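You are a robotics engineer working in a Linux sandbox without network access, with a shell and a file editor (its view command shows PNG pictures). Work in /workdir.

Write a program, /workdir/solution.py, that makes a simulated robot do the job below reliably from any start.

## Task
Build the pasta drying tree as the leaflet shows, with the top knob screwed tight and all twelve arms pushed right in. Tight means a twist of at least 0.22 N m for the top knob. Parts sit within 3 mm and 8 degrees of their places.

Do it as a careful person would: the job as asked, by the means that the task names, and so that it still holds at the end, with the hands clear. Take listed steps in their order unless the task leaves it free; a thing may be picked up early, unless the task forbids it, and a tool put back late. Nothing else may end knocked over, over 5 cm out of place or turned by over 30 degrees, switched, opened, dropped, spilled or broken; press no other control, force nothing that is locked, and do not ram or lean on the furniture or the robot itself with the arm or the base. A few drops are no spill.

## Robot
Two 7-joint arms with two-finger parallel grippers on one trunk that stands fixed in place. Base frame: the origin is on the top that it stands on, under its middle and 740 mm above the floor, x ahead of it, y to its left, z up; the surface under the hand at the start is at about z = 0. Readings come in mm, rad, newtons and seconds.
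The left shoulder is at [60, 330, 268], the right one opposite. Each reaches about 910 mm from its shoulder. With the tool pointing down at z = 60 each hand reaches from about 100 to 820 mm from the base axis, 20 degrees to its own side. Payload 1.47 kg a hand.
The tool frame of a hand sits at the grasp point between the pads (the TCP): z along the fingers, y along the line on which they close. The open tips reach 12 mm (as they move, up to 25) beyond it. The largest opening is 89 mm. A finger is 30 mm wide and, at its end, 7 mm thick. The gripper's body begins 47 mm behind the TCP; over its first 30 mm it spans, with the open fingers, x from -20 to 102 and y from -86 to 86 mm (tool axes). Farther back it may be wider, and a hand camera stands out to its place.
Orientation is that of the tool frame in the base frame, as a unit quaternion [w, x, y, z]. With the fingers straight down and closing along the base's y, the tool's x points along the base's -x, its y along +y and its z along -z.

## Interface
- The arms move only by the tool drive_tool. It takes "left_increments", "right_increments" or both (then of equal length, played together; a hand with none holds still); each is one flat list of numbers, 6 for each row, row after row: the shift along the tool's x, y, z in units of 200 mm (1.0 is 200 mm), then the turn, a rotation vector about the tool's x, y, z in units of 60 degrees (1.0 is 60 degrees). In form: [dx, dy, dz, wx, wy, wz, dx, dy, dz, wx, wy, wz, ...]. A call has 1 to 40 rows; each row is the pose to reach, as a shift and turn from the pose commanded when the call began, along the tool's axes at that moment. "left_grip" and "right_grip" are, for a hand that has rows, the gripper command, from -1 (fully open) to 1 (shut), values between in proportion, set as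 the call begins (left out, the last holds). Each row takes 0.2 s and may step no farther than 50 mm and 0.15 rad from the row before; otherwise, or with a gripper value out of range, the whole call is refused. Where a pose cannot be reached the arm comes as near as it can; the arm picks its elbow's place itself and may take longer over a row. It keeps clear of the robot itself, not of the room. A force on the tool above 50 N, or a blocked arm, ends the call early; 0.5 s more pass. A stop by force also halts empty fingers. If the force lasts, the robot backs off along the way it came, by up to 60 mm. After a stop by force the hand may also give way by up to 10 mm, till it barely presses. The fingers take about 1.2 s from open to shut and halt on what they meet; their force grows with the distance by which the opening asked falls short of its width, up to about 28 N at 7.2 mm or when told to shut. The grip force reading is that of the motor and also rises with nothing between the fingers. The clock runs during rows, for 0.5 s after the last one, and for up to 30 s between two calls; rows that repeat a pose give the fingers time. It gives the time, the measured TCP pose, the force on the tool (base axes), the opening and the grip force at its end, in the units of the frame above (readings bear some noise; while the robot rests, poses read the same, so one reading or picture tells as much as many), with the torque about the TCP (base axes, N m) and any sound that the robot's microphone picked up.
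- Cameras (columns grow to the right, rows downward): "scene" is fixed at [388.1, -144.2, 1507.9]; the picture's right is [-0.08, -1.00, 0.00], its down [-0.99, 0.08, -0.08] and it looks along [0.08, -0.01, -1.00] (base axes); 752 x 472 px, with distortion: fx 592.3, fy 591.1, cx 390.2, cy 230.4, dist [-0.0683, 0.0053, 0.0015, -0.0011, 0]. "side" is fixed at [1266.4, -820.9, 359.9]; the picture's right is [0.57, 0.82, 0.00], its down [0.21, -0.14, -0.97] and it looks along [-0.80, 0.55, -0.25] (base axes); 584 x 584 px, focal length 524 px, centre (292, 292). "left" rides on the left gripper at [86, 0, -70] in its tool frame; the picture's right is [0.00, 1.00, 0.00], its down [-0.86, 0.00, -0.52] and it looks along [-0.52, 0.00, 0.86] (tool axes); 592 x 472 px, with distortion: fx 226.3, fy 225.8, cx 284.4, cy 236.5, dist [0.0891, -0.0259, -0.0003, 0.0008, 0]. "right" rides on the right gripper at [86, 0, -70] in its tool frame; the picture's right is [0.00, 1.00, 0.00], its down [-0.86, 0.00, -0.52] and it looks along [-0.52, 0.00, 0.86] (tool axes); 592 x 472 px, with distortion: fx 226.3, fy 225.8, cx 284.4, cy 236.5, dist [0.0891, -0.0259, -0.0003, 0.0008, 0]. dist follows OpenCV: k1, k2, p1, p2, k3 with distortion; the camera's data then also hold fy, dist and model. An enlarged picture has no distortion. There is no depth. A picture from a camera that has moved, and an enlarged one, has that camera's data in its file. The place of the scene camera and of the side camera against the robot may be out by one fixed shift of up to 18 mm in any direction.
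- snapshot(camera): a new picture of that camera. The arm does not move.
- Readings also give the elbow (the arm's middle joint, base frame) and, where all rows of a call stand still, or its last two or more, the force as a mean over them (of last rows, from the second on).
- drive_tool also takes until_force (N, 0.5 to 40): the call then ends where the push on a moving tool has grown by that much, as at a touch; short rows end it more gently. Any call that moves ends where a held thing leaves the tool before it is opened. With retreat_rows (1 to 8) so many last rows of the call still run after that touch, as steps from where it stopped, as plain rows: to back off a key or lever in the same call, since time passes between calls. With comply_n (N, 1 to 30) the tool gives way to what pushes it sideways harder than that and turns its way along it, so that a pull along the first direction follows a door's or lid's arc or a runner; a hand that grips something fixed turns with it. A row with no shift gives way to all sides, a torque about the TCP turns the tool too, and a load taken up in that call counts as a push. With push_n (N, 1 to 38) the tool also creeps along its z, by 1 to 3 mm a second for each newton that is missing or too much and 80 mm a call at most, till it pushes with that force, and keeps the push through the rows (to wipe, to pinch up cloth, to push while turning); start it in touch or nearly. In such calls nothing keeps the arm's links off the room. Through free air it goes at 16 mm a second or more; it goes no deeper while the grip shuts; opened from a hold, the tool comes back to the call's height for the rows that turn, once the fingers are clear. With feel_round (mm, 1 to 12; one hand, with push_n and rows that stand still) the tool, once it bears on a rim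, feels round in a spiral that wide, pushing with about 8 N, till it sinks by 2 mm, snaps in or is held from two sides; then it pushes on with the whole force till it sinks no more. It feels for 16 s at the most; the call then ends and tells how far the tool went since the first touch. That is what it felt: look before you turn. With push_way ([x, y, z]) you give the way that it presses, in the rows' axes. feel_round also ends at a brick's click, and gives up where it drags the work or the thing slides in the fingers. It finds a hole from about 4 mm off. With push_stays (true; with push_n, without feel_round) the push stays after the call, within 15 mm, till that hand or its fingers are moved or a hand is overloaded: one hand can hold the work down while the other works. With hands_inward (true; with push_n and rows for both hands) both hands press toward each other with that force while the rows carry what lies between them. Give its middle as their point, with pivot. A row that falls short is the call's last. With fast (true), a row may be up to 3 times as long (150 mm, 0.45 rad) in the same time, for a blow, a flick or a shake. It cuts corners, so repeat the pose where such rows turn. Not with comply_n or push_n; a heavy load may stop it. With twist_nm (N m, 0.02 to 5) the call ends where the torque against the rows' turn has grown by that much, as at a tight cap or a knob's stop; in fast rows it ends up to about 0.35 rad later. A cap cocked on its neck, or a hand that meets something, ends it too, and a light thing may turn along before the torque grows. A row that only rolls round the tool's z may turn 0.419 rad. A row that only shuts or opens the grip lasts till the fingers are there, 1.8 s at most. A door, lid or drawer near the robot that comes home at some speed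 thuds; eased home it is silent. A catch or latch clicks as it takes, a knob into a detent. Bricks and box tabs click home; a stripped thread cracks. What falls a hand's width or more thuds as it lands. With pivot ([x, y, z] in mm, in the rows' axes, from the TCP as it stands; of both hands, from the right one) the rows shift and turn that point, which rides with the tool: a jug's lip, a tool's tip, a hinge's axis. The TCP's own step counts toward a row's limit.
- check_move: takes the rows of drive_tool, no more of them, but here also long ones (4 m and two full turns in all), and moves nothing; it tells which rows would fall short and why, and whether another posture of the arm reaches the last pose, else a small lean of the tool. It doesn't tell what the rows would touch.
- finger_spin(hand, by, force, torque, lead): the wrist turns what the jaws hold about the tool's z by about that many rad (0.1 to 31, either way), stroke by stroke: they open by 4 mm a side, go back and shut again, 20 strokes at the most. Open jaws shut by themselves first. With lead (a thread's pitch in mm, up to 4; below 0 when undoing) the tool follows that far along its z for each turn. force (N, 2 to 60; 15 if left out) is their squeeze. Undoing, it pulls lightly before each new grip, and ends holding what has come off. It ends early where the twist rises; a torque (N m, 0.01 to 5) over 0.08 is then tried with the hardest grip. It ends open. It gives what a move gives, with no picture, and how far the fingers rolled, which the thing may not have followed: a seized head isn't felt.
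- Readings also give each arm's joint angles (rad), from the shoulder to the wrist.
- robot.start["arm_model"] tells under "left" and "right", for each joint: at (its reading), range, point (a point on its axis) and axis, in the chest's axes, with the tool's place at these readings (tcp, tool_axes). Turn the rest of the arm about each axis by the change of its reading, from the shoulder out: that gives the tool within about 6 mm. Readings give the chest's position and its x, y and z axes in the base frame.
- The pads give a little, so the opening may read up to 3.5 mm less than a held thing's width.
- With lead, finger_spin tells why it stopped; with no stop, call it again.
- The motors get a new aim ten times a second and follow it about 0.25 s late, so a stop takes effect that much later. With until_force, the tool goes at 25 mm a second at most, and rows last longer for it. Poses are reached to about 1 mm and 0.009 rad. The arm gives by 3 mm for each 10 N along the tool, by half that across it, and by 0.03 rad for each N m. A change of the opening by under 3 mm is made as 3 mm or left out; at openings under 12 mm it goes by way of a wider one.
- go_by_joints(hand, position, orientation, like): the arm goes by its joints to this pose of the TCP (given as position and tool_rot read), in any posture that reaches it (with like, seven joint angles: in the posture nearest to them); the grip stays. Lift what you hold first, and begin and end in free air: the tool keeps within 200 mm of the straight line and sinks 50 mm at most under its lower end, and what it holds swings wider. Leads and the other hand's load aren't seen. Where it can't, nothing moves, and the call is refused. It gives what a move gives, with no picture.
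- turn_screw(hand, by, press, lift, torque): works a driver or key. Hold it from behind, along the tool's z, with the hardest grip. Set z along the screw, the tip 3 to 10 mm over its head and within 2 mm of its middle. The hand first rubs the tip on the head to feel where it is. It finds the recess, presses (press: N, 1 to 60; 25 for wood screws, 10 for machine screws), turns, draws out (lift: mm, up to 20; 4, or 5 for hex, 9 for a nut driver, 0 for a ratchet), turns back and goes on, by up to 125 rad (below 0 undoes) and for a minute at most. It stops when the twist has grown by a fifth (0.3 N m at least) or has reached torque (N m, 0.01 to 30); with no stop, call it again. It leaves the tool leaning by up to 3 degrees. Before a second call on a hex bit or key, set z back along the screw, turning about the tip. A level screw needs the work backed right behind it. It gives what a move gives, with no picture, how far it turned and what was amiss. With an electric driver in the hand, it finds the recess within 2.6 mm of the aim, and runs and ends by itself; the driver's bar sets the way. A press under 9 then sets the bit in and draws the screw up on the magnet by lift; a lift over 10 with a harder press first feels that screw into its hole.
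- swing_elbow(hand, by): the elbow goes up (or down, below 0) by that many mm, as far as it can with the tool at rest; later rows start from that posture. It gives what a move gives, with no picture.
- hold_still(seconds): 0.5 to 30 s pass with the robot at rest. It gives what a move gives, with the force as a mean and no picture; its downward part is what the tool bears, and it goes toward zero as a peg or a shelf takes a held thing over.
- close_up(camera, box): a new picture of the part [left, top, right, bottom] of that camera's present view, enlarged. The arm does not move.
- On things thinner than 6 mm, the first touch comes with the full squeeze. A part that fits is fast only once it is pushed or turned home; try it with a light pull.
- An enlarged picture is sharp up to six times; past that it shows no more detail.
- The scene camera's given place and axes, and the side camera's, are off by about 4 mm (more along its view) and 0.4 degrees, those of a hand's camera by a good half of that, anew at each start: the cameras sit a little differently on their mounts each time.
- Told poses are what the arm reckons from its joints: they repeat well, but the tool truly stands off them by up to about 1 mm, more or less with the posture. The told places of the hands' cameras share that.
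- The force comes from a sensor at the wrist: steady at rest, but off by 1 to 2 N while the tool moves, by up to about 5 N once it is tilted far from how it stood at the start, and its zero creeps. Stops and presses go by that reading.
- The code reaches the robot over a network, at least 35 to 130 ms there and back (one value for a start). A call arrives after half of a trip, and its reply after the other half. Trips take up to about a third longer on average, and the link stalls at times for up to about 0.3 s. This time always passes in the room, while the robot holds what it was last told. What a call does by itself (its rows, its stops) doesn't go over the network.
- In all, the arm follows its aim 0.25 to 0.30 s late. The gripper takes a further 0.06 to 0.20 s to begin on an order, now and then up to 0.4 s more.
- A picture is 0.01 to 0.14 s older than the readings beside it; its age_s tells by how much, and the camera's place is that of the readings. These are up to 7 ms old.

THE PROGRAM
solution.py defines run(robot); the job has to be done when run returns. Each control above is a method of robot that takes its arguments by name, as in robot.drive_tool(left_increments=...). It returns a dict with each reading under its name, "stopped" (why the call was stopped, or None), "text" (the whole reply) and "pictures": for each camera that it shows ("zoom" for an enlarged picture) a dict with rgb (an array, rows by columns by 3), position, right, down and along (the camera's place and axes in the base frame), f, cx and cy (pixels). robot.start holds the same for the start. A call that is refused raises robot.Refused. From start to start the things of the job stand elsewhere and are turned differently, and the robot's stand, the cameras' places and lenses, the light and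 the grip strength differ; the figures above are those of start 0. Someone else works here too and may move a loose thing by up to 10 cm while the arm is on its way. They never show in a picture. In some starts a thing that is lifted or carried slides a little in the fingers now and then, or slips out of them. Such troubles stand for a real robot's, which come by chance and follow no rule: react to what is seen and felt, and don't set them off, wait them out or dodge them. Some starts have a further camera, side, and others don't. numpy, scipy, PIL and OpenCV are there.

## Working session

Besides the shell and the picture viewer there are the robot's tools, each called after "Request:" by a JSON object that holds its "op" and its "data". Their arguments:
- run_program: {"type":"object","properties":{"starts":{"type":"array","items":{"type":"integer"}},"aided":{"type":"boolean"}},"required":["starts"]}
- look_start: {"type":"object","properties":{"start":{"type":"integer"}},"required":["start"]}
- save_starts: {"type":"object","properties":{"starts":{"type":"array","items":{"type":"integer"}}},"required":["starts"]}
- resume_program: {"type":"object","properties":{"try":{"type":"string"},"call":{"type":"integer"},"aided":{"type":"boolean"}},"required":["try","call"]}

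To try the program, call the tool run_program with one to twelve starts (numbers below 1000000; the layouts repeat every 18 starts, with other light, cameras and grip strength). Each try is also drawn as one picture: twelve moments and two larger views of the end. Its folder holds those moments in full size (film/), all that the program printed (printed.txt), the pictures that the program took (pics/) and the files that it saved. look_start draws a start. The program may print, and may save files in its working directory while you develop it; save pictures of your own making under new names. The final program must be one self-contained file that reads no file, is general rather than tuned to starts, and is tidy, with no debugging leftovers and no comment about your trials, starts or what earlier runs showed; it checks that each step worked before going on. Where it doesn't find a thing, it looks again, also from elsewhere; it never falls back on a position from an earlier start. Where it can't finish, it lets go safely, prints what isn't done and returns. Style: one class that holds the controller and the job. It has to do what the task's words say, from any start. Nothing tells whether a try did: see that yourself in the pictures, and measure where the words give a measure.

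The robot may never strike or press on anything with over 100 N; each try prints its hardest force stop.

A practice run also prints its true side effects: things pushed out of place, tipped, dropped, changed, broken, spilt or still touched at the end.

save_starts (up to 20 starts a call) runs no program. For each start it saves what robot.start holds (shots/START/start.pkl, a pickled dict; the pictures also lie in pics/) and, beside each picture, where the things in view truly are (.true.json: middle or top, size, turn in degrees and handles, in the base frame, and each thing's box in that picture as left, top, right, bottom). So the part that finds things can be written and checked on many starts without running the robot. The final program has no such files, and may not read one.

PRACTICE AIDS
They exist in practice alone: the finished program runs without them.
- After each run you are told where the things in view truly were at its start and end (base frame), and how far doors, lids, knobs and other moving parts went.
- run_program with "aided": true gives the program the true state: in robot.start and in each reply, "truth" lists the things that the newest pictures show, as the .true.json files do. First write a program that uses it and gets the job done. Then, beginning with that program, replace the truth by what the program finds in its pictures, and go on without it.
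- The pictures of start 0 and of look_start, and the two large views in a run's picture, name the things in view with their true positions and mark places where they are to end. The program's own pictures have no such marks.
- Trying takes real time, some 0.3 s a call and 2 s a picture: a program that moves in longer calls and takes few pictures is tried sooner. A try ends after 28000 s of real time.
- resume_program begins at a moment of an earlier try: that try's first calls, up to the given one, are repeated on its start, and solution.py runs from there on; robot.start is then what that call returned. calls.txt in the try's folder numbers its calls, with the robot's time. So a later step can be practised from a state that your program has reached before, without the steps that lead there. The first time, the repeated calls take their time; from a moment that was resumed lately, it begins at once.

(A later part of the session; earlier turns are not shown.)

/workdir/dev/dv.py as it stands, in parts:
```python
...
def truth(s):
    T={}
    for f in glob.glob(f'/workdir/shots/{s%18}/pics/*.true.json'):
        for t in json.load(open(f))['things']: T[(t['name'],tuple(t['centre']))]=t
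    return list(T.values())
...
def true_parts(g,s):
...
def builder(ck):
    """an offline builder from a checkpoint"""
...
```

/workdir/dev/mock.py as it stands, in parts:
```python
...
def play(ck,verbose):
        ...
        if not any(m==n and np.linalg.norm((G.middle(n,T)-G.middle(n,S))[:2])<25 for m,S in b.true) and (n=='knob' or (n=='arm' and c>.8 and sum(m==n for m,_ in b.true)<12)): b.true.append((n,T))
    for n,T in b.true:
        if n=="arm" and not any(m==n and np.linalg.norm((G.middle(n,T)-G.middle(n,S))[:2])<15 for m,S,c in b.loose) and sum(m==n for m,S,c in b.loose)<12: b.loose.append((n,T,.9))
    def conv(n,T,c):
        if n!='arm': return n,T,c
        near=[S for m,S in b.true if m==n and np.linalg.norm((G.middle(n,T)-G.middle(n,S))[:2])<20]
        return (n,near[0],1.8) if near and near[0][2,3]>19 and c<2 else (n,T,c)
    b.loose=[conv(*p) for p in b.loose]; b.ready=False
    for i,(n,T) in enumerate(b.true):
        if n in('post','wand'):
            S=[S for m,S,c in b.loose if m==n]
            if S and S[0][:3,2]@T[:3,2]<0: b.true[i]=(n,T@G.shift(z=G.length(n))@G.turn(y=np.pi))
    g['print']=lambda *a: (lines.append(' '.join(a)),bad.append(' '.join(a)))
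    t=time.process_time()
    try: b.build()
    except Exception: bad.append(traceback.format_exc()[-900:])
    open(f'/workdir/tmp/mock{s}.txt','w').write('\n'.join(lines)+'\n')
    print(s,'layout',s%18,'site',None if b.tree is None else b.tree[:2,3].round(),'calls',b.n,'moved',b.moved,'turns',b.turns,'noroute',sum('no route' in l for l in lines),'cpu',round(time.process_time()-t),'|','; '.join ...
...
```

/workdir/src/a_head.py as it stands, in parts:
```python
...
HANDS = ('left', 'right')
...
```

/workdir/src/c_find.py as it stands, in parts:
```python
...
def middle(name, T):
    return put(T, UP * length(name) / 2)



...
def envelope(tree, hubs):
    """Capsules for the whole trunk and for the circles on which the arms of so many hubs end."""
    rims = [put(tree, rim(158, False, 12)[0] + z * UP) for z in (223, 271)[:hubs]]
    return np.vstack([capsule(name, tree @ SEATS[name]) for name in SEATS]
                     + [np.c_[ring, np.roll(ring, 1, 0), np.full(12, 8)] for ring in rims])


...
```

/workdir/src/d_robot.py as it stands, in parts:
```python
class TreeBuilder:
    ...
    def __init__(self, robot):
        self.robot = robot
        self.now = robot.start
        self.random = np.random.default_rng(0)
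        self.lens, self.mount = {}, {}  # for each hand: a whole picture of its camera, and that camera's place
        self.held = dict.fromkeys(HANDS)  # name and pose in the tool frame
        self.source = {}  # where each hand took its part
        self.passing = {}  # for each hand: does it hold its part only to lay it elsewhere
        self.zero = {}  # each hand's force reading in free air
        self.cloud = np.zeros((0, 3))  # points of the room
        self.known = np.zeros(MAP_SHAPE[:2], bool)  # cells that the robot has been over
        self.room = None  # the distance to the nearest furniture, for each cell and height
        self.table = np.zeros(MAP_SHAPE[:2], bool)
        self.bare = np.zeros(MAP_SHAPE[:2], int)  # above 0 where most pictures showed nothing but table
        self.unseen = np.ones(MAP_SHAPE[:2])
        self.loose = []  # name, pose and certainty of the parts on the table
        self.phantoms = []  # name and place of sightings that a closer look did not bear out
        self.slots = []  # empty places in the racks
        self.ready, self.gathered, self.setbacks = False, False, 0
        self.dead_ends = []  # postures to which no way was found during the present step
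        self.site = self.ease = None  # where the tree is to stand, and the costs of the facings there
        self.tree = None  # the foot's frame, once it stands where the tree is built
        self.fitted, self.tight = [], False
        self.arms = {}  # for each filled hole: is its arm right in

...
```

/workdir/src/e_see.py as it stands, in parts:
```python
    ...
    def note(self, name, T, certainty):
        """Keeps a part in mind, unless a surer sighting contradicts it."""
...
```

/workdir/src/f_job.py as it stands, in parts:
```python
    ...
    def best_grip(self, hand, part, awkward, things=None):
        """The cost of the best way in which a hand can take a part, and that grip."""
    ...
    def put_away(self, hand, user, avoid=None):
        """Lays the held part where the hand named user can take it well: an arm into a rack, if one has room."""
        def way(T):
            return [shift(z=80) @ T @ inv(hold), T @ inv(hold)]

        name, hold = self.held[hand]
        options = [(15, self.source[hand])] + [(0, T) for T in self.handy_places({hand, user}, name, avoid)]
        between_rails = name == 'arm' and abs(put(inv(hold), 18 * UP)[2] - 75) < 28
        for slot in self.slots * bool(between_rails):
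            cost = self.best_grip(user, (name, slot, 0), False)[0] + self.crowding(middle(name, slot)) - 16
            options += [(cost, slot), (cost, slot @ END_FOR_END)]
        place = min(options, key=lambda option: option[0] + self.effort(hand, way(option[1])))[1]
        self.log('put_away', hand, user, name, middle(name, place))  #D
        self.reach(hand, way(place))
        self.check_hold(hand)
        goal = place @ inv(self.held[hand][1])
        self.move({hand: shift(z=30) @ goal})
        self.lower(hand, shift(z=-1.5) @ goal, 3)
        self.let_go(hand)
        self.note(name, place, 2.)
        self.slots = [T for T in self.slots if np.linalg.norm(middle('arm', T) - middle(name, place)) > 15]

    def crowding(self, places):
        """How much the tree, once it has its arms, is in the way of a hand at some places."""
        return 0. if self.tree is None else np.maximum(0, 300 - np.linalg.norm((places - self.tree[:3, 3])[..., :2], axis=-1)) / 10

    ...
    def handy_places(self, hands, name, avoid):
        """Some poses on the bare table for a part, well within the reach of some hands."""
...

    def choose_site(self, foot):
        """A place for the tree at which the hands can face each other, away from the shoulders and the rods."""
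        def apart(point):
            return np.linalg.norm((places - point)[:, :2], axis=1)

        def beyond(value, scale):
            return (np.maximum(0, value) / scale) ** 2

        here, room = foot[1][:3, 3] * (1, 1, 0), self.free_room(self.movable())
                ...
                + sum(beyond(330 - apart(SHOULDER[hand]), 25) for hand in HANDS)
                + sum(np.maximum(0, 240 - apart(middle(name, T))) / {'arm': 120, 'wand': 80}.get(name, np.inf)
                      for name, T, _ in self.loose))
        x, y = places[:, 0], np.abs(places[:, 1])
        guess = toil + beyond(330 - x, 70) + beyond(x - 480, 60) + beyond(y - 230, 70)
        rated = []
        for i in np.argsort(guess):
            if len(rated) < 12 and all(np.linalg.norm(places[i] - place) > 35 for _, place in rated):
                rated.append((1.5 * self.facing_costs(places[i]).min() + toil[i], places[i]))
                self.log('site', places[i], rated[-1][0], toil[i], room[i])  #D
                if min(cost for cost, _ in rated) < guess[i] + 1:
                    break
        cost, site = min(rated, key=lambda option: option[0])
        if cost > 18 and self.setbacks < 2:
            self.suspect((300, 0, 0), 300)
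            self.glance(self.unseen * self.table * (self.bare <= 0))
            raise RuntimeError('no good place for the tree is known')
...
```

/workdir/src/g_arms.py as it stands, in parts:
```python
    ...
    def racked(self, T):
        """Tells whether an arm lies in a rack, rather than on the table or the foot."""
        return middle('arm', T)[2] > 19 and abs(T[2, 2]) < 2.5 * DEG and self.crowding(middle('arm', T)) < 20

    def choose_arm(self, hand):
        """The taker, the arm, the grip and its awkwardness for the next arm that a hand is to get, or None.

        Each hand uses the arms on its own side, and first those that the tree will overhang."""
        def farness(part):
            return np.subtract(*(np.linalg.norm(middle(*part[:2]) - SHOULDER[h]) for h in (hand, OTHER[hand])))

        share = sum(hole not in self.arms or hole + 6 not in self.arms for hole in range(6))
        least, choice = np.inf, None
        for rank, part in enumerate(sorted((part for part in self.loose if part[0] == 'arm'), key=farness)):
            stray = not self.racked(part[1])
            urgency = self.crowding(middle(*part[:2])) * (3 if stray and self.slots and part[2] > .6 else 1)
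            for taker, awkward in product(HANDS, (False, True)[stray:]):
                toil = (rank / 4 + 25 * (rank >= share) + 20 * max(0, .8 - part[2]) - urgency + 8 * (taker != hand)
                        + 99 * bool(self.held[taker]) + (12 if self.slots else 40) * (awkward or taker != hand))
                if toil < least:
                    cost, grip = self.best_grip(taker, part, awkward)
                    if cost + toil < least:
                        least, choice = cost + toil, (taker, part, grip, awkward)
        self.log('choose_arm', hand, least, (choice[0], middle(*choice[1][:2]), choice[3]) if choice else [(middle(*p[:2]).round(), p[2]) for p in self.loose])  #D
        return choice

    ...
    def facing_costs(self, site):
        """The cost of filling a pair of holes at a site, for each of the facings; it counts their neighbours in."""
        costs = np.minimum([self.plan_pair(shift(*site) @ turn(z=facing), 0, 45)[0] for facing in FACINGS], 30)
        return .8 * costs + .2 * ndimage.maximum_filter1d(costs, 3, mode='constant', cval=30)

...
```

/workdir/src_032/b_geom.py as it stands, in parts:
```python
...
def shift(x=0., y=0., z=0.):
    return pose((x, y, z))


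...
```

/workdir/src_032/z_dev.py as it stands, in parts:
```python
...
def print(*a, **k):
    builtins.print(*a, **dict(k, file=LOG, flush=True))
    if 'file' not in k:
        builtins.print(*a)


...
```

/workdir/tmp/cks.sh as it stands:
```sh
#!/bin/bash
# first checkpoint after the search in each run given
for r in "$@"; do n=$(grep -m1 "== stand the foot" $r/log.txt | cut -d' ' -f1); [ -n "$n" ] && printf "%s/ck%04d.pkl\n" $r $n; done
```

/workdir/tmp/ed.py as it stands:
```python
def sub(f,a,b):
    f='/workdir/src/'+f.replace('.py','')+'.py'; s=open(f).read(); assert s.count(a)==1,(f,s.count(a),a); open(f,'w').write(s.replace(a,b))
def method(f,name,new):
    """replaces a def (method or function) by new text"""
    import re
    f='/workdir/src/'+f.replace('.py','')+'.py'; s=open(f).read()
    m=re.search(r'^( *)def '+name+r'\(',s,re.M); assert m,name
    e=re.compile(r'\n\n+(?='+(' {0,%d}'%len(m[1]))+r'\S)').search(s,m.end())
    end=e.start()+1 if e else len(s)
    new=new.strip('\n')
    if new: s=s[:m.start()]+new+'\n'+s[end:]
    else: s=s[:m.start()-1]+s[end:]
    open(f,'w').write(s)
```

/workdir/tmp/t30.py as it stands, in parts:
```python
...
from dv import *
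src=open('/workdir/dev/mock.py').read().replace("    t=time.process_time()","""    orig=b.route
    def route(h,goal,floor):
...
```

```bash
cd /workdir; head -90 tmp/mock92.txt | cut -c1-170; ls shots/2/pics; python3 - <<'EOF'
import sys; sys.path.insert(0,'/workdir/dev')
from dv import *
for t in truth(92): print(t['name'],t['centre'],t['size'],t['yaw'])
EOF
```

```text
25 == look for the parts
25   takes arm True None [('left', inf), ('right', np.float64(4.8))]
30   takes arm True None [('left', np.float64(3.9)), ('right', np.float64(2.2))]
37   takes arm True None [('left', inf), ('right', np.float64(0.8))]
43 loose [('arm', [84.0, -493.0, 10.0], 2.0), ('arm', [109.0, 90.0, 22.0], 1.8), ('arm', [166.0, -533.0, 22.0], 1.8), ('arm', [172.0, 160.0, 6.0], 2.0), ('arm', [201.0, -
43 == stand the foot
43 site [130. -80.   0.] 26.0 22.4 80.6
43 glance [220. 120.   0.] right 0.6
49   found [('post', 0.9), ('wand', 0.9), ('arm', np.float64(1.8)), ('arm', np.float64(1.8)), ('arm', np.float64(1.8)), ('arm', np.float64(1.8)), ('arm', np.float64(1.8))
Could not stand the foot: no good place for the tree is known
49 == stand the foot
49 site [ 0. 50.  0.] 52.7 7.7 94.3
49 site [140. -80.   0.] 26.5 22.7 78.1
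49 glance [230. 130.   0.] right 0.0
51   found [('post', 0.9), ('wand', 0.9), ('arm', np.float64(1.8)), ('arm', np.float64(1.8)), ('arm', np.float64(1.8)), ('arm', np.float64(1.8)), ('arm', np.float64(1.8))
Could not stand the foot: no good place for the tree is known
51 == stand the foot
51 site [ 0. 50.  0.] 52.7 7.7 94.3
51 site [140. -80.   0.] 26.5 22.7 78.1
51   takes foot True {'left': np.float64(1.7989739731282268), 'right': np.float64(2.4775196538749973)} [('left', np.float64(4.9)), ('right', np.float64(7.8))]
62 take left foot [-0.    0.01 -0.01] 37.6
72 == bring far parts nearer
72   takes arm True None [('left', inf), ('right', np.float64(1.3))]
72   takes arm True None [('left', inf), ('right', np.float64(1.3))]
79 take right arm [-0.  0.  0.] 12
81 put_away right right arm [ 190. -680.    6.]
83   hold right arm 1.0 1.0 [0. 0. 0. 0. 0. 0.] tip [0. 0. 0.] 
87 == fit the post
87   takes post False {'left': np.float64(0.8062783494218786), 'right': np.float64(1.1079273461952917)} [('left', np.float64(1.8)), ('right', np.float64(2.2))]
87   takes post True None [('left', np.float64(1.0)), ('right', np.float64(1.8))]
87   takes post False {'left': np.float64(0.8062783494218786), 'right': np.float64(1.1079273461952917)} [('left', np.float64(1.8)), ('right', np.float64(2.2))]
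93 take left post [-0.  0. -0.] 28
99   hold left post 1.0 1.0 [ 0. -0.  0.  0. -0.  0.] tip [0. 0. 0.] 
99   locate left [0. 0. 0.] [0. 0. 0.] [1. 1.]
103 seat post -26.0 -1.0 [0 0 0]
107 stands post [0. 0. 0.] [0. 0. 0.] [1.]
107 == fit the wand
107   takes wand False {'left': np.float64(0.06924990172861525), 'right': np.float64(1.123871797973714)} [('left', np.float64(2.3)), ('right', np.float64(4.3))]
107   takes wand True None [('left', np.float64(2.5)), ('right', np.float64(3.8))]
107   takes wand False {'left': np.float64(0.06924990172861525), 'right': np.float64(1.123871797973714)} [('left', np.float64(2.3)), ('right', np.float64(4.3))]
116 take left wand [-0.  0.  0.] 10
123   hold left wand 1.0 1.0 [ 0. -0.  0. -0. -0. -0.] tip [0. 0. 0.] 
123   locate left [0. 0. 0.] [0. 0. 0.] [1. 1.]
127 seat wand -28.0 -2.0 [0 0 0]
131 stands wand [0. 0. 0.] [0. 0. 0.] [1.]
131 == fit the cherry
131   takes cherry False {'left': np.float64(0.2811340707463764), 'right': np.float64(1.773398172545273)} [('left', np.float64(inf)), ('right', np.float64(5.4))]
131   takes cherry True None [('left', np.float64(4.3)), ('right', np.float64(3.2))]
131   takes cherry False {'left': np.float64(0.2811340707463764), 'right': np.float64(1.773398172545273)} [('left', np.float64(inf)), ('right', np.float64(5.4))]
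138 take right cherry [-0.   -0.02 -0.57] 58
147   hold right cherry 1.0 1.0 [ 0. -0.  0.  0.  0.  0.] tip [0. 0. 0.] SLID
147   locate right [0. 0. 0.] [0. 0. 0.] [1. 1.]
151 seat cherry -79.0 0.0 [0 0 0]
153 == fit the spacer
153   takes spacer False {'left': np.float64(0.23153865173802793), 'right': np.float64(0.5784071371905488)} [('left', np.float64(inf)), ('right', np.float64(inf))]
153   takes spacer True None [('left', np.float64(7.8)), ('right', np.float64(6.0))]
153   takes spacer True None [('left', np.float64(7.8)), ('right', np.float64(6.0))]
161 take right spacer [-0.02  0.04  0.01] 32
163 put_away right left spacer [290.   0.  10.]
168   hold right spacer 1.0 1.0 [ 0. -0. -0.  0.  0.  0.] tip [0. 0. 0.] SLID
172   takes spacer False {'left': np.float64(0.23153865173802793), 'right': np.float64(0.5784071371905488)} [('left', np.float64(1.0)), ('right', np.float64(1.9))]
179 take left spacer [-0.02 -0.01  0.01] 32
185   hold left spacer 1.0 1.0 [-0. -0. -0.  0.  0.  0.] tip [0. 0. 0.] SLID
185   locate left [0. 0. 0.] [0. 0. 0.] [1. 1.]
189 seat spacer -59.0 -2.0 [0 0 0]
191 == fit the walnut
191   takes walnut False {'left': np.float64(0.04895144693583897), 'right': np.float64(0.7265602197129664)} [('left', np.float64(inf)), ('right', np.float64(3.4))]
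191   takes walnut True None [('left', inf), ('right', np.float64(2.6))]
191   takes walnut False {'left': np.float64(0.04895144693583897), 'right': np.float64(0.7265602197129664)} [('left', np.float64(inf)), ('right', np.float64(3.4))]
198 take right walnut [ 0.   -0.01 -0.22] 58
206   hold right walnut 1.0 1.0 [-0.  0.  0.  0.  0.  0.] tip [0. 0. 0.] SLID
206   locate right [0. 0. 0.] [0. 0. 0.] [1. 1.]
210 seat walnut -39.0 -2.0 [0 0 0]
212 == fit the knob
212   takes knob False {'left': np.float64(1.5243975514250163), 'right': np.float64(1.5959266120710236)} [('left', np.float64(8.8)), ('right', np.float64(6.8))]
212   takes knob True None [('left', np.float64(5.4)), ('right', np.float64(2.5))]
212   takes knob False {'left': np.float64(1.5243975514250163), 'right': np.float64(1.5959266120710236)} [('left', np.float64(8.8)), ('right', np.float64(6.8))]
220 take right knob [ 0.01  0.02 -0.86] 35.5
227   hold right knob 1.0 1.0 [-0. -0.  0.  0.  0.  0.] tip [0. 0. 0.] SLID
227   locate right [0. 0. 0.] [0. 0. 0.] [1. 1.]
231 seat knob -3.5 -2.0 [0 0 0]
232 rolls -5.4
232 == screw the knob tight
234 == push in 12 arms
234 ease [ 6.7  2.4  9.8 30.  30.  30.   9.7  8.  30.  30.  30. ]
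234 pair 5 -148 3.4
234 choose_arm left -2.1 ('left', array([243., 144.,  22.]), False)
243 take left arm [ 0.25 -0.02 -0.41] 12
245 choose_arm right 3.2 ('right', array([ 270., -566.,   22.]), False)
253 take right arm [ 0.08  0.02 -0.14] 12
000_left.json
000_left.png
000_left.true.json
000_right.json
000_right.png
000_right.true.json
000_scene.json
000_scene.png
000_scene.true.json
000_side.json
000_side.png
000_side.true.json
marble foot [11.0, -164.0, 22.0] [170.0, 170.0, 44.0] 92.0
beech post [266.0, -191.0, 30.0] [28.0, 28.0, 275.0] -24.0
noodle wand [211.0, -185.0, 21.0] [16.0, 16.0, 180.0] -24.0
beech spacer [-118.0, -41.0, 10.0] [32.0, 30.0, 20.0] 116.0
cherry hub [252.0, -416.0, 14.0] [57.0, 58.0, 28.0] -83.0
drying arm [311.0, -676.0, 6.0] [150.0, 12.0, 12.0] 83.0
drying arm [270.0, -566.0, 22.0] [150.0, 12.0, 12.0] 72.0
drying arm [235.0, -555.0, 22.0] [150.0, 12.0, 12.0] 72.0
drying arm [201.0, -544.0, 22.0] [150.0, 12.0, 12.0] 72.0
drying arm [166.0, -533.0, 22.0] [150.0, 12.0, 12.0] 72.0
drying arm [84.0, -493.0, 10.0] [150.0, 12.0, 12.0] 141.0
walnut hub [47.0, -593.0, 14.0] [58.0, 57.0, 28.0] -88.0
drying arm [316.0, 135.0, 22.0] [150.0, 12.0, 12.0] 83.0
drying arm [280.0, 139.0, 22.0] [150.0, 12.0, 12.0] 83.0
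drying arm [243.0, 144.0, 22.0] [150.0, 12.0, 12.0] 83.0
drying arm [208.0, 148.0, 22.0] [150.0, 12.0, 12.0] 83.0
```

```bash
cd /workdir; export OMP_NUM_THREADS=1 OPENBLAS_NUM_THREADS=1; tmp/cks.sh runs/028_start{72,75,76,78,80,82,83,85,86,87} runs/032_start{97,99,102,104,106,107} | xargs -P2 -n1 timeout 270 python3 dev/mock.py
```

```text
72 layout 0 site [ 404. -213.] calls 545 moved 3 turns 3 noroute 0 cpu 8 | The tree is built.
75 layout 3 site [ 366. -273.] calls 579 moved 3 turns 4 noroute 0 cpu 11 | 410 take left unreachable; The tree is built.
76 layout 4 site [ 420. -260.] calls 589 moved 3 turns 5 noroute 0 cpu 12 | The tree is built.
78 layout 6 site [ 390. -270.] calls 654 moved 7 turns 6 noroute 1 cpu 18 | Could not fit the post: not where it was; The tree is built.
80 layout 8 site [ 393. -227.] calls 660 moved 9 turns 3 noroute 0 cpu 14 | The tree is built.
82 layout 10 site [ 350. -289.] calls 531 moved 4 turns 3 noroute 0 cpu 12 | The tree is built.
83 layout 11 site [ 385. -347.] calls 609 moved 4 turns 4 noroute 0 cpu 9 | The tree is built.
85 layout 13 site [ 393. -214.] calls 587 moved 3 turns 4 noroute 0 cpu 10 | The tree is built.
86 layout 14 site [ 379. -288.] calls 593 moved 6 turns 4 noroute 0 cpu 12 | The tree is built.
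97 layout 7 site [ 380. -310.] calls 584 moved 2 turns 5 noroute 0 cpu 9 | The tree is built.
87 layout 15 site [ 390. -290.] calls 559 moved 3 turns 4 noroute 1 cpu 15 | The tree is built.
102 layout 12 site [ 360. -210.] calls 611 moved 3 turns 4 noroute 0 cpu 14 | The tree is built.
99 layout 9 site [ 360. -270.] calls 594 moved 4 turns 4 noroute 3 cpu 20 | The tree is built.
104 layout 14 site [ 377. -294.] calls 604 moved 6 turns 4 noroute 0 cpu 13 | 449 push_pair right gap -29 room ball 10; The tree is built.
106 layout 16 site [ 380. -270.] calls 587 moved 3 turns 5 noroute 0 cpu 11 | The tree is built.
107 layout 17 site [240. -61.] calls 1292 moved 69 turns 3 noroute 2 cpu 55 | Could not push in 6 arms: the left hand did not get an arm; Could not push in 6 arms: the left hand did not get an arm; Could not push in 6 arms: the left hand did not get an arm; Could not push in 6 arms: the left hand did not get an arm; Could not push in 6 arms: the left hand did not get an arm; Could not push in 6 arms: the left hand did not get an arm; Could not push in 6 arms: the left hand did not get an arm; Not done: push in 6 arms
```

```bash
cd /workdir; grep -v "takes\|hold \|locate" tmp/mock107.txt | cut -c1-170 | awk 'NR<28 || (NR>55 && NR<135)'; grep -m1 loose tmp/mock107.txt; grep -m1 "site" runs/032_start107/log.txt; grep " site" runs/032_start107/log.txt | head -20
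```

```text
21 == look for the parts
35 no route left [ 1.15 -0.19 -0.81  1.41 -0.14  1.86 -1.79] True
35 no route left [ 0.98 -0.31 -1.02  1.4  -0.27  1.89 -0.11] True
40 loose [('arm', [60.0, 113.0, 6.0], 2.0), ('arm', [87.0, 138.0, 6.0], 2.0), ('arm', [118.0, 159.0, 22.0], 1.8), ('arm', [144.0, 183.0, 22.0], 1.8), ('arm', [172.0, 208.
40 == stand the foot
40 site [240. -60.   0.] 7.5 3.7 94.3
40 site [ 360. -230.    0.] 7.8 6.3 94.3
40 site [220. -30.   0.] 7.9 3.9 102.0
40 site [ 380. -260.    0.] 9.5 7.1 106.3
50 take left foot [-0.  0.  0.] 37.6
61 == bring far parts nearer
70 take left arm [ 0.02  0.01 -0.75] 12
72 put_away left left arm [ 250. -340.    6.]
80 == fit the post
86 take left post [ 0.11 -0.   -0.15] 28
96 seat post -27.0 -2.0 [0 0 0]
100 stands post [0. 0. 0.] [0. 0. 0.] [1.]
100 == fit the wand
109 take right wand [ 0.01 -0.01 -0.07] 10
111 put_away right right wand [ 530.  -560.     4.8]
127 take right wand [0. 0. 0.] 10
137 seat wand -28.0 -2.0 [0 0 0]
141 stands wand [0. 0. 0.] [0. 0. 0.] [1.]
141 == fit the cherry
150 take left cherry [-0.    0.   -0.03] 58
159 seat cherry -79.0 0.0 [0 0 0]
161 == fit the spacer
303   torque [0, 0, 0] [0 0 0]
305 pair 3 -47 2.2
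305 choose_arm left 1.5 ('left', array([ 87.11, 138.11,   6.  ]), True)
312 take left arm [ 0.08  0.04 -0.25] 12
314 put_away left left arm [ -30. -130.    6.]
327 choose_arm left 1.9 ('left', array([ 60.29, 112.67,   6.  ]), True)
337 take left arm [ 0.02 -0.   -0.73] 12
339 put_away left left arm [ 410. -230.    6.]
347 choose_arm left 3.1 ('left', array([ 626., -233.,   22.]), False)
353 take left arm [-0. -0. -0.] 12
355 choose_arm right -4.1 ('right', array([ 410., -230.,    6.]), True)
363 take right arm [ 0.02 -0.   -0.16] 12
365 put_away right right arm [ 592. -374.   22.]
372 choose_arm right 1.3 ('right', array([ 592., -374.,   22.]), False)
377 take right arm [-0.01 -0.   -0.  ] 12
379 face 3 2.2
393 tap 0 0 ['left', 'right'] 58.0 23.0
395 entered [] 23.0 23.0 [-3 -3]
399 inspect left [15.    1.15 -0.  ] [1. 1. 1. 1.]
399 inspect right [15.    1.15 -0.  ] [1. 1. 1. 1.]
405 pressed [11.5 11.5] 23.0 [37 37]
408 == push in 8 arms
408 turn -60.0 left 2.0
418   torque [0, 0, 0] [0 0 0]
419   torque [0, 0, 0] [0 0 0]
421 pair 5 -47 2.2
421 choose_arm left 5.5 ('left', array([ 618., -268.,   22.]), False)
430 take left arm [-0. -0. -0.] 12
432 choose_arm right 2.8 ('right', array([ 601., -339.,   22.]), False)
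440 take right arm [-0. -0.  0.] 12
442 face 5 2.2
454 tap 0 0 ['left', 'right'] 58.0 23.0
456 entered [] 23.0 23.0 [-3 -3]
460 inspect left [15.    1.15 -0.  ] [1. 1. 1. 1.]
460 inspect right [15.    1.15 -0.  ] [1. 1. 1. 1.]
466 pressed [11.5 11.5] 23.0 [37 37]
469 == push in 6 arms
469 turn -30.0 left 1.8
479   torque [0, 0, 0] [0 0 0]
480   torque [0, 0, 0] [0 0 0]
482 pair 6 -47 2.2
482 choose_arm left 8.4 ('left', array([ -30., -130.,    6.]), True)
491 take left arm [0.   0.01 0.  ] 12
493 put_away left left arm [ -20. -160.    6.]
499 choose_arm left 6.8 ('left', array([ -20., -160.,    6.]), True)
504 take left arm [0.01 0.   0.  ] 12
506 put_away left left arm [ -40. -160.    6.]
512 choose_arm left 12.6 ('left', array([ -40., -160.,    6.]), True)
517 take left arm [0.   0.01 0.  ] 12
519 put_away left left arm [ -40. -170.    6.]
524 choose_arm left 12.9 ('left', array([144., 183.,  22.]), True)
534 take left arm [ 0.03 -0.03 -0.36] 12
536 put_away left left arm [ 380. -270.    6.]
545 choose_arm left 13.5 ('left', array([ -40., -170.,    6.]), True)
553 take left arm [0.   0.01 0.  ] 12
555 put_away left left arm [ -40. -170.    6.]
561 choose_arm left 13.0 ('left', array([ -40., -170.,    6.]), True)
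566 take left arm [0.   0.01 0.  ] 12
568 put_away left left arm [ -40. -170.    6.]
574 choose_arm left 13.1 ('left', array([ -40., -170.,    6.]), True)
579 take left arm [0.   0.01 0.  ] 12
581 put_away left left arm [ -40. -180.    6.]
Could not push in 6 arms: the left hand did not get an arm
586 == push in 6 arms
586 pair 6 -47 2.2
586 choose_arm left 13.1 ('left', array([ -40., -180.,    6.]), True)
591 take left arm [0. 0. 0.] 12
593 put_away left left arm [ -30. -170.    6.]
598 choose_arm left 10.4 ('left', array([ -30., -170.,    6.]), True)
603 take left arm [0.   0.01 0.  ] 12
605 put_away left left arm [ -20. -170.    6.]
610 choose_arm left 7.7 ('left', array([ -20., -170.,    6.]), True)
615 take left arm [0. 0. 0.] 12
617 put_away left left arm [ -40. -170.    6.]
622 choose_arm left 13.0 ('left', array([ -40., -170.,    6.]), True)
627 take left arm [0.   0.01 0.  ] 12
629 put_away left left arm [ -40. -160.    6.]
635 choose_arm left 12.3 ('left', array([ -40., -160.,    6.]), True)
640 take left arm [0.   0.01 0.  ] 12
40 loose [('arm', [60.0, 113.0, 6.0], 2.0), ('arm', [87.0, 138.0, 6.0], 2.0), ('arm', [118.0, 159.0, 22.0], 1.8), ('arm', [144.0, 183.0, 22.0], 1.8), ('arm', [172.0, 208.0, 22.0], 1.8), ('arm', [262.0, 225.0, 6.0], 2.0), ('arm', [456.0, -388.0, 6.0], 2.0), ('arm', [592.0, -374.0, 22.0], 1.8), ('arm', [601.0, -339.0, 22.0], 1.8), ('arm', [609.0, -304.0, 22.0], 1.8), ('arm', [618.0, -268.0, 22.0], 1.8), ('arm', [626.0, -233.0, 22.0], 1.8), ('cherry', [355.0, -271.0, 14.0], np.float64(0.81)), ('foot', [158.0, -202.0, 22.0], np.float64(0.93)), ('knob', [-5.0, -113.0, 15.0], np.float64(0.89)), ('post', [447.0, -65.0, 14.0], np.float64(0.72)), ('spacer', [102.0, 1.0, 10.0], np.float64(0.83)), ('walnut', [426.0, -495.0, 14.0], np.float64(0.84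)), ('wand', [427.0, -116.0, 20.0], np.float64(0.75))]
21 24 site [240. -60.   0.] 6.86 3.71 94.34
21 24 site [240. -60.   0.] 6.86 3.71 94.34
21 24 site [ 370. -240.    0.] 7.86 6.07 94.87
50 79 site [230. -60.   0.] 6.61 3.23 98.49
50 79 site [ 370. -240.    0.] 7.52 6.0 98.49
```

```bash
cd /workdir; grep "choose_arm\|put_away\|== push" runs/032_start107/log.txt | cut -c1-130; for s in 97 99 102 104 106; do echo $s; grep -c put_away runs/032_start$s/log.txt; done; sed -n 28,56p <(grep -v "takes\|hold \|locate" tmp/mock107.txt) | grep "choose\|put_away"
```

```text
162 256 put_away left left spacer [320. 100.  10.]
298 518 == push in 12 arms cpu 30 real 622 mem 333
310 536 choose_arm left 31.75 ('left', array([ 626.16, -235.69,   22.  ]), False)
321 555 choose_arm right -1.45 ('right', array([ 60.29, 112.67,   6.  ]), True)
330 571 choose_arm right 1.49 ('right', array([ 65.37, 109.64,  20.76]), False)
452 720 == push in 10 arms cpu 37 real 934 mem 333
470 749 choose_arm left 0.22 ('left', array([ 87.11, 138.11,   6.  ]), True)
476 757 choose_arm left 0.25 ('left', array([ 90.8 , 133.93,  22.  ]), False)
484 769 choose_arm right 2.32 ('right', array([ 456.92, -393.84,   22.  ]), False)
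492 780 choose_arm right 13.56 ('right', array([ 456.21, -388.59,    6.  ]), True)
503 797 put_away right right arm [ 626.2 -232.5   22. ]
509 808 choose_arm right 2.19 ('right', array([ 626.2, -232.5,   22. ]), False)
592 908 == push in 8 arms cpu 43 real 1200 mem 333
610 940 choose_arm left 2.95 ('left', array([114.1 , 163.38,   6.  ]), True)
620 954 choose_arm left 5.17 ('left', array([140.83, 188.87,   6.  ]), True)
629 968 choose_arm left 8.96 ('left', array([169.04, 214.81,   6.  ]), True)
633 972 choose_arm left 9.69 ('left', array([144.22, 182.36,  21.12]), True)
641 984 put_away left left arm [ 64.97 108.84  22.  ]
650 1002 choose_arm left 1.19 ('left', array([ 64.97, 108.84,  22.  ]), False)
663 1026 choose_arm right 13.69 ('right', array([ 597.25, -375.42,    6.  ]), True)
670 1039 choose_arm right 0.81 ('right', array([ 592.95, -373.25,   22.  ]), False)
759 1148 == push in 6 arms cpu 58 real 1609 mem 333
777 1179 choose_arm left 9.44 ('left', array([265.41, 219.51,   6.  ]), True)
790 1199 put_away left left arm [ 65.1 108.6  22. ]
806 1229 choose_arm left 1.47 ('left', array([ 65.1, 108.6,  22. ]), False)
824 1262 choose_arm right 13.7 ('right', array([ 605.54, -339.47,    6.  ]), True)
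829 1268 choose_arm right 1.16 ('right', array([ 600.01, -339.11,   20.89]), False)
921 1390 == push in 4 arms cpu 82 real 1982 mem 333
937 1415 choose_arm left 11.25 ('left', array([117.56, 158.16,  22.  ]), True)
952 1440 put_away left left arm [ 64.55 108.81  22.  ]
974 1476 choose_arm left 0.38 ('left', array([ 64.55, 108.81,  22.  ]), False)
990 1507 choose_arm right 13.45 ('right', array([ 615.24, -303.67,    6.  ]), True)
993 1510 choose_arm right 2.41 ('right', array([ 609.18, -303.65,   21.97]), False)
1084 1622 == push in 2 arms cpu 96 real 2322 mem 333
1099 1646 choose_arm left 13.77 ('left', array([171.35, 206.55,  22.  ]), True)
1111 1665 put_away left left arm [ 65.78 107.5   22.  ]
1120 1682 choose_arm left -0.14 ('left', array([ 65.78, 107.5 ,  22.  ]), False)
1136 1709 choose_arm right 13.67 ('right', array([ 624.08, -266.57,    6.  ]), True)
1139 1712 choose_arm right 2.47 ('right', array([ 617.89, -268.38,   20.5 ]), False)
97
1
99
4
102
4
104
6
106
3
172 put_away left left spacer [330.  90.  10.]
244 choose_arm left -2.4 ('left', array([118., 159.,  22.]), False)
255 choose_arm right 2.4 ('right', array([ 592., -374.,   22.]), False)
```

```bash
cd /workdir; python3 - <<'EOF'
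import sys; sys.path.insert(0,'/workdir/tmp')
from ed import *
sub('d_robot',"        self.slots = []  # empty places in the racks\n","        self.slots = []  # empty places in the racks\n        self.detours = []  # the hands that lately laid an arm on the table because they could not reach such a place\n")
sub('f_job',"        options = [(15, self.source[hand])] + [(0, T) for T in self.handy_places({hand, user}, name, avoid)]\n",
"        options = [(0, T) for T in self.handy_places(HANDS if self.detours else {hand, user}, name, avoid)] + [(15, self.source[hand])]\n")
sub('f_job',"""        self.note(name, place, 2.)
""","""        self.note(name, place, 2.)
        self.detours = self.detours + [hand] if self.slots and not self.racked(place) else []
""")
sub('g_arms',"""                        + 99 * bool(self.held[taker]) + (12 if self.slots else 40) * (awkward or taker != hand))""",
"""                        + 99 * bool(self.held[taker]) + (12 if self.slots else 40) * (awkward or taker != hand)
                        + 120 * awkward * (self.detours[-2:] == [taker] * 2))""")
EOF
export OMP_NUM_THREADS=1 OPENBLAS_NUM_THREADS=1; tmp/cks.sh runs/032_start107 | xargs -P2 -n1 timeout 270 python3 dev/mock.py;  grep "choose_arm\|put_away\|== push" tmp/mock107.txt | cut -c1-130 | head -70
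```

```text
107 layout 17 site [240. -61.] calls 1636 moved 77 turns 5 noroute 2 cpu 66 | Could not push in 2 arms: the left hand did not get an arm; Could not push in 2 arms: the left hand did not get an arm; Could not push in 2 arms: the left hand did not get an arm; Could not push in 2 arms: the left hand did not get an arm; Could not push in 2 arms: the left hand did not get an arm; Could not push in 2 arms: the left hand did not get an arm; Could not push in 2 arms: the left hand did not get an arm; Not done: push in 2 arms
72 put_away left left arm [ 250. -340.    6.]
111 put_away right right wand [ 530.  -560.     4.8]
172 put_away left left spacer [330.  90.  10.]
244 == push in 12 arms
244 choose_arm left -2.4 ('left', array([118., 159.,  22.]), False)
255 choose_arm right 2.4 ('right', array([ 592., -374.,   22.]), False)
292 == push in 10 arms
305 choose_arm left 1.5 ('left', array([ 87.11, 138.11,   6.  ]), True)
314 put_away left left arm [ -30. -130.    6.]
327 choose_arm left 1.9 ('left', array([ 60.29, 112.67,   6.  ]), True)
339 put_away left left arm [ 410. -230.    6.]
347 choose_arm left 3.1 ('left', array([ 626., -233.,   22.]), False)
355 choose_arm right -4.2 ('right', array([ 410., -230.,    6.]), True)
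365 put_away right right arm [ 592. -374.   22.]
372 choose_arm right 1.3 ('right', array([ 592., -374.,   22.]), False)
408 == push in 8 arms
421 choose_arm left 5.5 ('left', array([ 618., -268.,   22.]), False)
432 choose_arm right 2.8 ('right', array([ 601., -339.,   22.]), False)
469 == push in 6 arms
482 choose_arm left 8.4 ('left', array([ -30., -130.,    6.]), True)
496 put_away left left arm [ -40. -160.    6.]
502 choose_arm left 12.5 ('left', array([ -40., -160.,    6.]), True)
509 put_away left left arm [ 390. -260.    6.]
519 choose_arm left 21.2 ('right', array([144., 183.,  22.]), True)
533 put_away right left arm [ 626. -233.   22.]
540 choose_arm left 5.3 ('left', array([ 626., -233.,   22.]), False)
551 choose_arm right -1.1 ('right', array([ 390., -260.,    6.]), True)
561 put_away right right arm [ 592. -374.   22.]
566 choose_arm right 1.3 ('right', array([ 592., -374.,   22.]), False)
600 == push in 4 arms
611 choose_arm left 14.5 ('left', array([172., 208.,  22.]), True)
623 put_away left left arm [ -30. -150.    6.]
634 choose_arm left 9.0 ('left', array([ -30., -150.,    6.]), True)
641 put_away left left arm [ 430. -250.    6.]
655 choose_arm left 12.1 ('right', array([ 430., -250.,    6.]), True)
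666 put_away right left arm [ 626. -233.   22.]
672 choose_arm left 5.1 ('left', array([ 626., -233.,   22.]), False)
683 choose_arm right 9.5 ('right', array([ 250., -340.,    6.]), True)
692 put_away right right arm [ 592. -374.   22.]
700 choose_arm right 1.8 ('right', array([ 592., -374.,   22.]), False)
738 == push in 2 arms
751 choose_arm left 21.5 ('right', array([ 609., -304.,   22.]), True)
759 put_away right left arm [ 310. -340.    6.]
767 choose_arm left 21.3 ('right', array([ 456., -388.,    6.]), True)
775 put_away right left arm [ 410. -270.    6.]
780 choose_arm left 7.0 ('left', array([ 410., -270.,    6.]), True)
795 put_away left left arm [ 420. -260.    6.]
800 choose_arm left 5.7 ('left', array([ 420., -260.,    6.]), True)
807 put_away left left arm [ 410. -250.    6.]
812 choose_arm left 7.4 ('right', array([ 410., -250.,    6.]), True)
822 put_away right left arm [ 410. -270.    6.]
827 choose_arm left 8.2 ('left', array([ 410., -270.,    6.]), True)
837 put_away left left arm [ 410. -250.    6.]
842 choose_arm left 1.4 ('left', array([ 410., -250.,    6.]), True)
849 put_away left left arm [ 420. -260.    6.]
854 == push in 2 arms
854 choose_arm left 11.6 ('right', array([ 420., -260.,    6.]), True)
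864 put_away right left arm [ 430. -250.    6.]
869 choose_arm left 6.4 ('left', array([ 430., -250.,    6.]), True)
880 put_away left left arm [ 430. -250.    6.]
885 choose_arm left 5.5 ('left', array([ 430., -250.,    6.]), True)
892 put_away left left arm [ 410. -250.    6.]
897 choose_arm left 7.4 ('right', array([ 410., -250.,    6.]), True)
907 put_away right left arm [ 410. -260.    6.]
912 choose_arm left 4.2 ('left', array([ 410., -260.,    6.]), True)
922 put_away left left arm [ 410. -260.    6.]
927 choose_arm left 3.4 ('left', array([ 410., -260.,    6.]), True)
934 put_away left left arm [ 410. -250.    6.]
939 choose_arm left 7.7 ('right', array([ 410., -250.,    6.]), True)
949 put_away right left arm [ 430. -270.    6.]
```

```bash
cd /workdir; cat > tmp/t58.py <<'EOF'
import sys,re; sys.path.insert(0,'/workdir/dev')
from dv import *
for ck in sys.argv[1:]:
    b,G=builder(ck); s=int(ck.split('start')[1].split('/')[0]); b.dead_ends=[]
    L=open(f'/workdir/tmp/mock{s}.txt').read()
    sites=[(np.array(m[0].split(),float),float(m[1])) for m in re.findall(r'site \[(.*?)\] (\S+)',L)]
    tr=true_parts(vars(G),s)
    arms=[p for p in b.loose if p[0]=='arm' and not any(n=='arm' and T[2,3]<19 and np.linalg.norm((G.middle(n,T)-G.middle(*p[:2]))[:2])<20 for n,T in tr)]
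    arms=[('arm',G.shift(z=22-p[1][2,3])@p[1],1) for p in arms]
    b.loose=[]
    for site,c in sorted(sites,key=lambda x:x[1])[:3]:
        t=time.time()
        things=G.envelope(G.shift(*site),2)
        print(s,site,c,*[np.sort([b.best_grip(h,p,False,things)[0] for p in arms])[:6].round(1) for h in G.HANDS],round(time.time()-t,1))
EOF
export OMP_NUM_THREADS=1 OPENBLAS_NUM_THREADS=1; tmp/cks.sh runs/028_start{72,76,78,80,82,83,85,87} runs/032_start{91,92,93,95,97,99,102,104,106,107} | xargs -P2 -n1 python3 tmp/t58.py
```

```text
72 [ 404.15 -212.96    0.  ] 1.5 [1.5 2.6 2.9 2.9 3.2 inf] [2.4 2.4 2.5 2.5 2.6 2.7] 0.1
76 [ 420. -260.    0.] 4.9 [2.1 2.3 2.7 3.1 3.4 9. ] [1.1 1.2 1.3 1.6 2.1 3.8] 0.1
76 [ 360. -230.    0.] 5.0 [ 4.2  5.1  7.3  9.  10.8 12.1] [2.4 2.8 3.8 4.9 5.7 6.9] 0.1
76 [ 380. -260.    0.] 5.1 [2.1 2.4 2.9 3.4 3.4 9. ] [1.2 1.3 2.2 2.4 2.6 3.8] 0.1
78 [ 390. -270.    0.] 4.7 [1.2 1.9 2.1 2.2 2.4 4.4] [1.3 1.4 1.6 1.9 2.2 2.5] 0.1
78 [ 360. -200.    0.] 5.0 [ 1.2  2.4  4.6  8.   8.5 12.2] [1.5 1.6 1.7 1.9 2.2 2.5] 0.1
78 [ 370. -240.    0.] 5.2 [ 1.2  2.1  2.4  2.8  8.5 12.2] [1.5 1.6 1.7 1.9 2.2 2.5] 0.1
80 [ 392.74 -227.5     0.  ] 1.4 [2.8 3.  3.5 5.2 7.5 inf] [2.1 2.2 2.2 2.3 2.6 3.9] 0.1
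82 [ 350.27 -288.77    0.  ] 4.2 [1.5 1.5 1.6 1.8 1.9 2.1] [1.8 1.9 2.1 2.1 2.6 3.1] 0.2
83 [ 384.76 -346.67    0.  ] 1.9 [2.1 2.9 3.  3.2 3.6 inf] [1.1 1.1 1.3 1.4 1.5 3.9] 0.1
85 [ 392.91 -214.24    0.  ] 1.7 [2.4 2.5 2.6 2.8 4.6 5. ] [1.5 1.5 1.6 1.7 1.9 2.1] 0.1
87 [ 390. -290.    0.] 5.1 [1.8 2.  2.2 2.5 2.9 3.9] [3.2 3.4 3.5 3.6 3.7 4.8] 0.1
87 [ 343.59 -285.31   -0.  ] 5.5 [1.8 2.  2.2 2.5 2.9 inf] [2.4 2.6 3.2 3.4 3.6 3.7] 0.1
87 [ 370. -260.    0.] 6.0 [1.9 2.  2.2 2.5 2.9 inf] [2.6 3.4 3.4 3.7 4.2 4.3] 0.1
91 [410. 280.   0.] 5.0 [3.3 3.5 3.6 3.7 3.8 inf] [0.9 0.9 1.  1.3 2.  2. ] 0.2
92 [130. -80.   0.] 26.0 [1.7 3.5 4.3 6.6 inf inf] [ 3.3  4.2  4.6  4.7  8.4 10.4] 0.1
92 [140. -80.   0.] 26.5 [1.7 3.5 4.3 6.6 inf inf] [3.3 4.2 4.6 4.7 8.  8.5] 0.1
92 [140. -80.   0.] 26.5 [1.7 3.5 4.3 6.6 inf inf] [3.3 4.2 4.6 4.7 8.  8.5] 0.1
93 [ 366.94 -271.53    0.  ] 2.5 [1.8 1.8 2.1 2.3 3.3 3.4] [1.6 1.6 1.7 1.8 2.1 2.3] 0.2
93 [ 370. -230.    0.] 4.3 [1.8 1.8 2.1 2.3 3.3 3.4] [1.6 1.6 1.7 1.8 2.1 2.3] 0.2
95 [ 360. -210.    0.] 5.2 [0.9 4.6 7.  7.5 7.8 inf] [1.9 2.  2.  2.1 2.4 2.8] 0.1
95 [ 350. -170.    0.] 5.6 [1.7 6.7 7.  7.5 7.8 inf] [1.5 1.6 1.8 1.9 2.  2. ] 0.1
95 [ 410. -230.    0.] 5.6 [0.9 3.  3.4 7.  7.8 inf] [1.4 1.6 1.7 1.9 3.4 5.3] 0.1
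97 [ 380. -310.    0.] 5.5 [1.1 1.8 2.  2.3 2.5 2.9] [2.2 2.5 2.5 2.6 2.7 3. ] 0.2
99 [ 360. -270.    0.] 6.6 [1.3 1.3 1.4 1.6 2.4 3.6] [1.5 1.5 1.5 1.5 1.5 1.5] 0.1
99 [ 360. -270.    0.] 7.8 [1.3 1.3 1.4 1.6 2.4 3.6] [1.5 1.5 1.5 1.5 1.5 1.5] 0.1
102 [ 380. -250.    0.] 4.8 [1.9 7.1 7.6 8.1 8.6 inf] [1.9 1.9 2.  3.4 4.7 4.9] 0.1
102 [ 360. -210.    0.] 4.8 [1.9 7.1 7.6 8.1 8.6 inf] [1.7 1.8 1.8 1.9 1.9 1.9] 0.1
102 [ 400. -280.    0.] 5.0 [1.9 2.9 4.5 7.1 7.6 inf] [1.9 1.9 2.  4.9 inf inf] 0.1
104 [ 376.91 -293.64    0.  ] 4.0 [2.4 2.6 2.7 2.8 4.6 inf] [2.3 2.4 2.7 2.7 3.9 4.2] 0.1
104 [ 380. -250.    0.] 5.1 [2.4 3.  3.5 3.9 inf inf] [2.3 2.4 3.1 3.3 3.7 3.8] 0.1
106 [ 380. -270.    0.] 4.7 [0.8 1.5 1.8 2.  2.2 2.3] [1.6 2.  2.2 2.3 2.3 2.7] 0.1
107 [240. -60.   0.] 7.5 [7.4 inf inf inf inf inf] [1.4 1.4 1.4 1.5 1.5 6. ] 0.1
107 [ 360. -230.    0.] 7.8 [2.  2.  2.2 2.7 7.4 inf] [2.3 2.3 2.5 2.9 6.  9.8] 0.1
107 [220. -30.   0.] 7.9 [8.3 inf inf inf inf inf] [1.3 1.4 1.4 1.4 1.5 6. ] 0.1
```

```bash
cd /workdir; python3 - <<'EOF'
import sys; sys.path.insert(0,'/workdir/tmp')
from ed import *
sub('f_job',"""    def choose_site(self""",'''    def rack_cost(self, site):
        """How hard it is for the hands to get at a few places in the racks, once the whole tree stands at a site."""
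        arms, things = [part for part in self.loose if part[0] == 'arm' and self.racked(part[1])], envelope(shift(*site), 2)
        costs = [sorted([self.best_grip(hand, part, False, things)[0] for part in arms] + [12] * 3)[:3] for hand in HANDS]
        return (np.clip(costs, 3, 12) - 3).mean()

    def choose_site(self''')
sub('f_job',"rated.append((1.5 * self.facing_costs(places[i]).min() + toil[i], places[i]))","rated.append((1.5 * (self.facing_costs(places[i]).min() + self.rack_cost(places[i])) + toil[i], places[i]))")
sub('f_job',"self.crowding(middle(name, slot)) - 16\n","self.crowding(middle(name, slot)) - 16 - 8 * len(self.detours)\n")
EOF
python3 - <<'EOF'
s=open('/workdir/dev/mock.py').read()
s=s.replace("    def conv(n,T,c):","""    for i,(n,T) in enumerate(b.true):
        if i>=16 and n=='arm':
            m=G.middle(n,T); nb=any(k=='arm' and S is not T and 28<np.linalg.norm((G.middle(k,S)-m)[:2])<44 and abs(S[:3,2]@T[:3,0])<.06 for k,S in b.true)
            b.true[i]=(n,G.shift(z=(22 if nb else 6)-T[2,3])@T)
    def conv(n,T,c):""")
open('/workdir/dev/mock.py','w').write(s)
EOF
export OMP_NUM_THREADS=1 OPENBLAS_NUM_THREADS=1; tmp/cks.sh runs/028_start{72,76,78,80,82,83,85,87} runs/032_start{91,92,93,95,97,99,102,104,106,107} | xargs -P2 -n1 timeout 270 python3 dev/mock.py
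```

```text
72 layout 0 site [ 404. -213.] calls 545 moved 3 turns 3 noroute 0 cpu 9 | The tree is built.
76 layout 4 site [ 420. -260.] calls 567 moved 2 turns 5 noroute 0 cpu 15 | The tree is built.
78 layout 6 site [ 390. -270.] calls 654 moved 7 turns 6 noroute 1 cpu 21 | Could not fit the post: not where it was; The tree is built.
80 layout 8 site [ 393. -227.] calls 657 moved 8 turns 3 noroute 0 cpu 17 | The tree is built.
82 layout 10 site [ 350. -289.] calls 489 moved 2 turns 3 noroute 0 cpu 12 | The tree is built.
83 layout 11 site [ 385. -347.] calls 609 moved 4 turns 4 noroute 0 cpu 11 | The tree is built.
85 layout 13 site [ 393. -214.] calls 587 moved 3 turns 4 noroute 0 cpu 11 | The tree is built.
87 layout 15 site [ 390. -290.] calls 544 moved 3 turns 4 noroute 0 cpu 10 | The tree is built.
91 layout 1 site [410. 280.] calls 684 moved 6 turns 5 noroute 0 cpu 14 | The tree is built.
92 layout 2 site [160. -30.] calls 735 moved 9 turns 6 noroute 0 cpu 31 | The tree is built.
93 layout 3 site [ 367. -272.] calls 626 moved 4 turns 4 noroute 1 cpu 21 | The tree is built.
97 layout 7 site [ 380. -310.] calls 565 moved 1 turns 5 noroute 0 cpu 9 | The tree is built.
95 layout 5 site [ 420. -310.] calls 667 moved 6 turns 6 noroute 0 cpu 21 | The tree is built.
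102 layout 12 site [ 390. -320.] calls 612 moved 3 turns 5 noroute 0 cpu 12 | The tree is built.
99 layout 9 site [ 360. -270.] calls 594 moved 4 turns 4 noroute 3 cpu 21 | The tree is built.
104 layout 14 site [ 377. -294.] calls 575 moved 5 turns 4 noroute 0 cpu 11 | 439 push_pair right gap -29 room ball 10; The tree is built.
106 layout 16 site [ 380. -270.] calls 587 moved 3 turns 5 noroute 0 cpu 11 | The tree is built.
107 layout 17 site [ 360. -230.] calls 579 moved 6 turns 4 noroute 57 cpu 169 | Could not push in 2 arms: the right hand found no way; Could not push in 2 arms: the right hand found no way; Could not push in 2 arms: the right hand found no way; Could not push in 2 arms: the right hand found no way; Could not push in 2 arms: the right hand found no way; Could not push in 2 arms: the right hand found no way; Could not push in 2 arms: the right hand found no way; Not done: push in 2 arms
```

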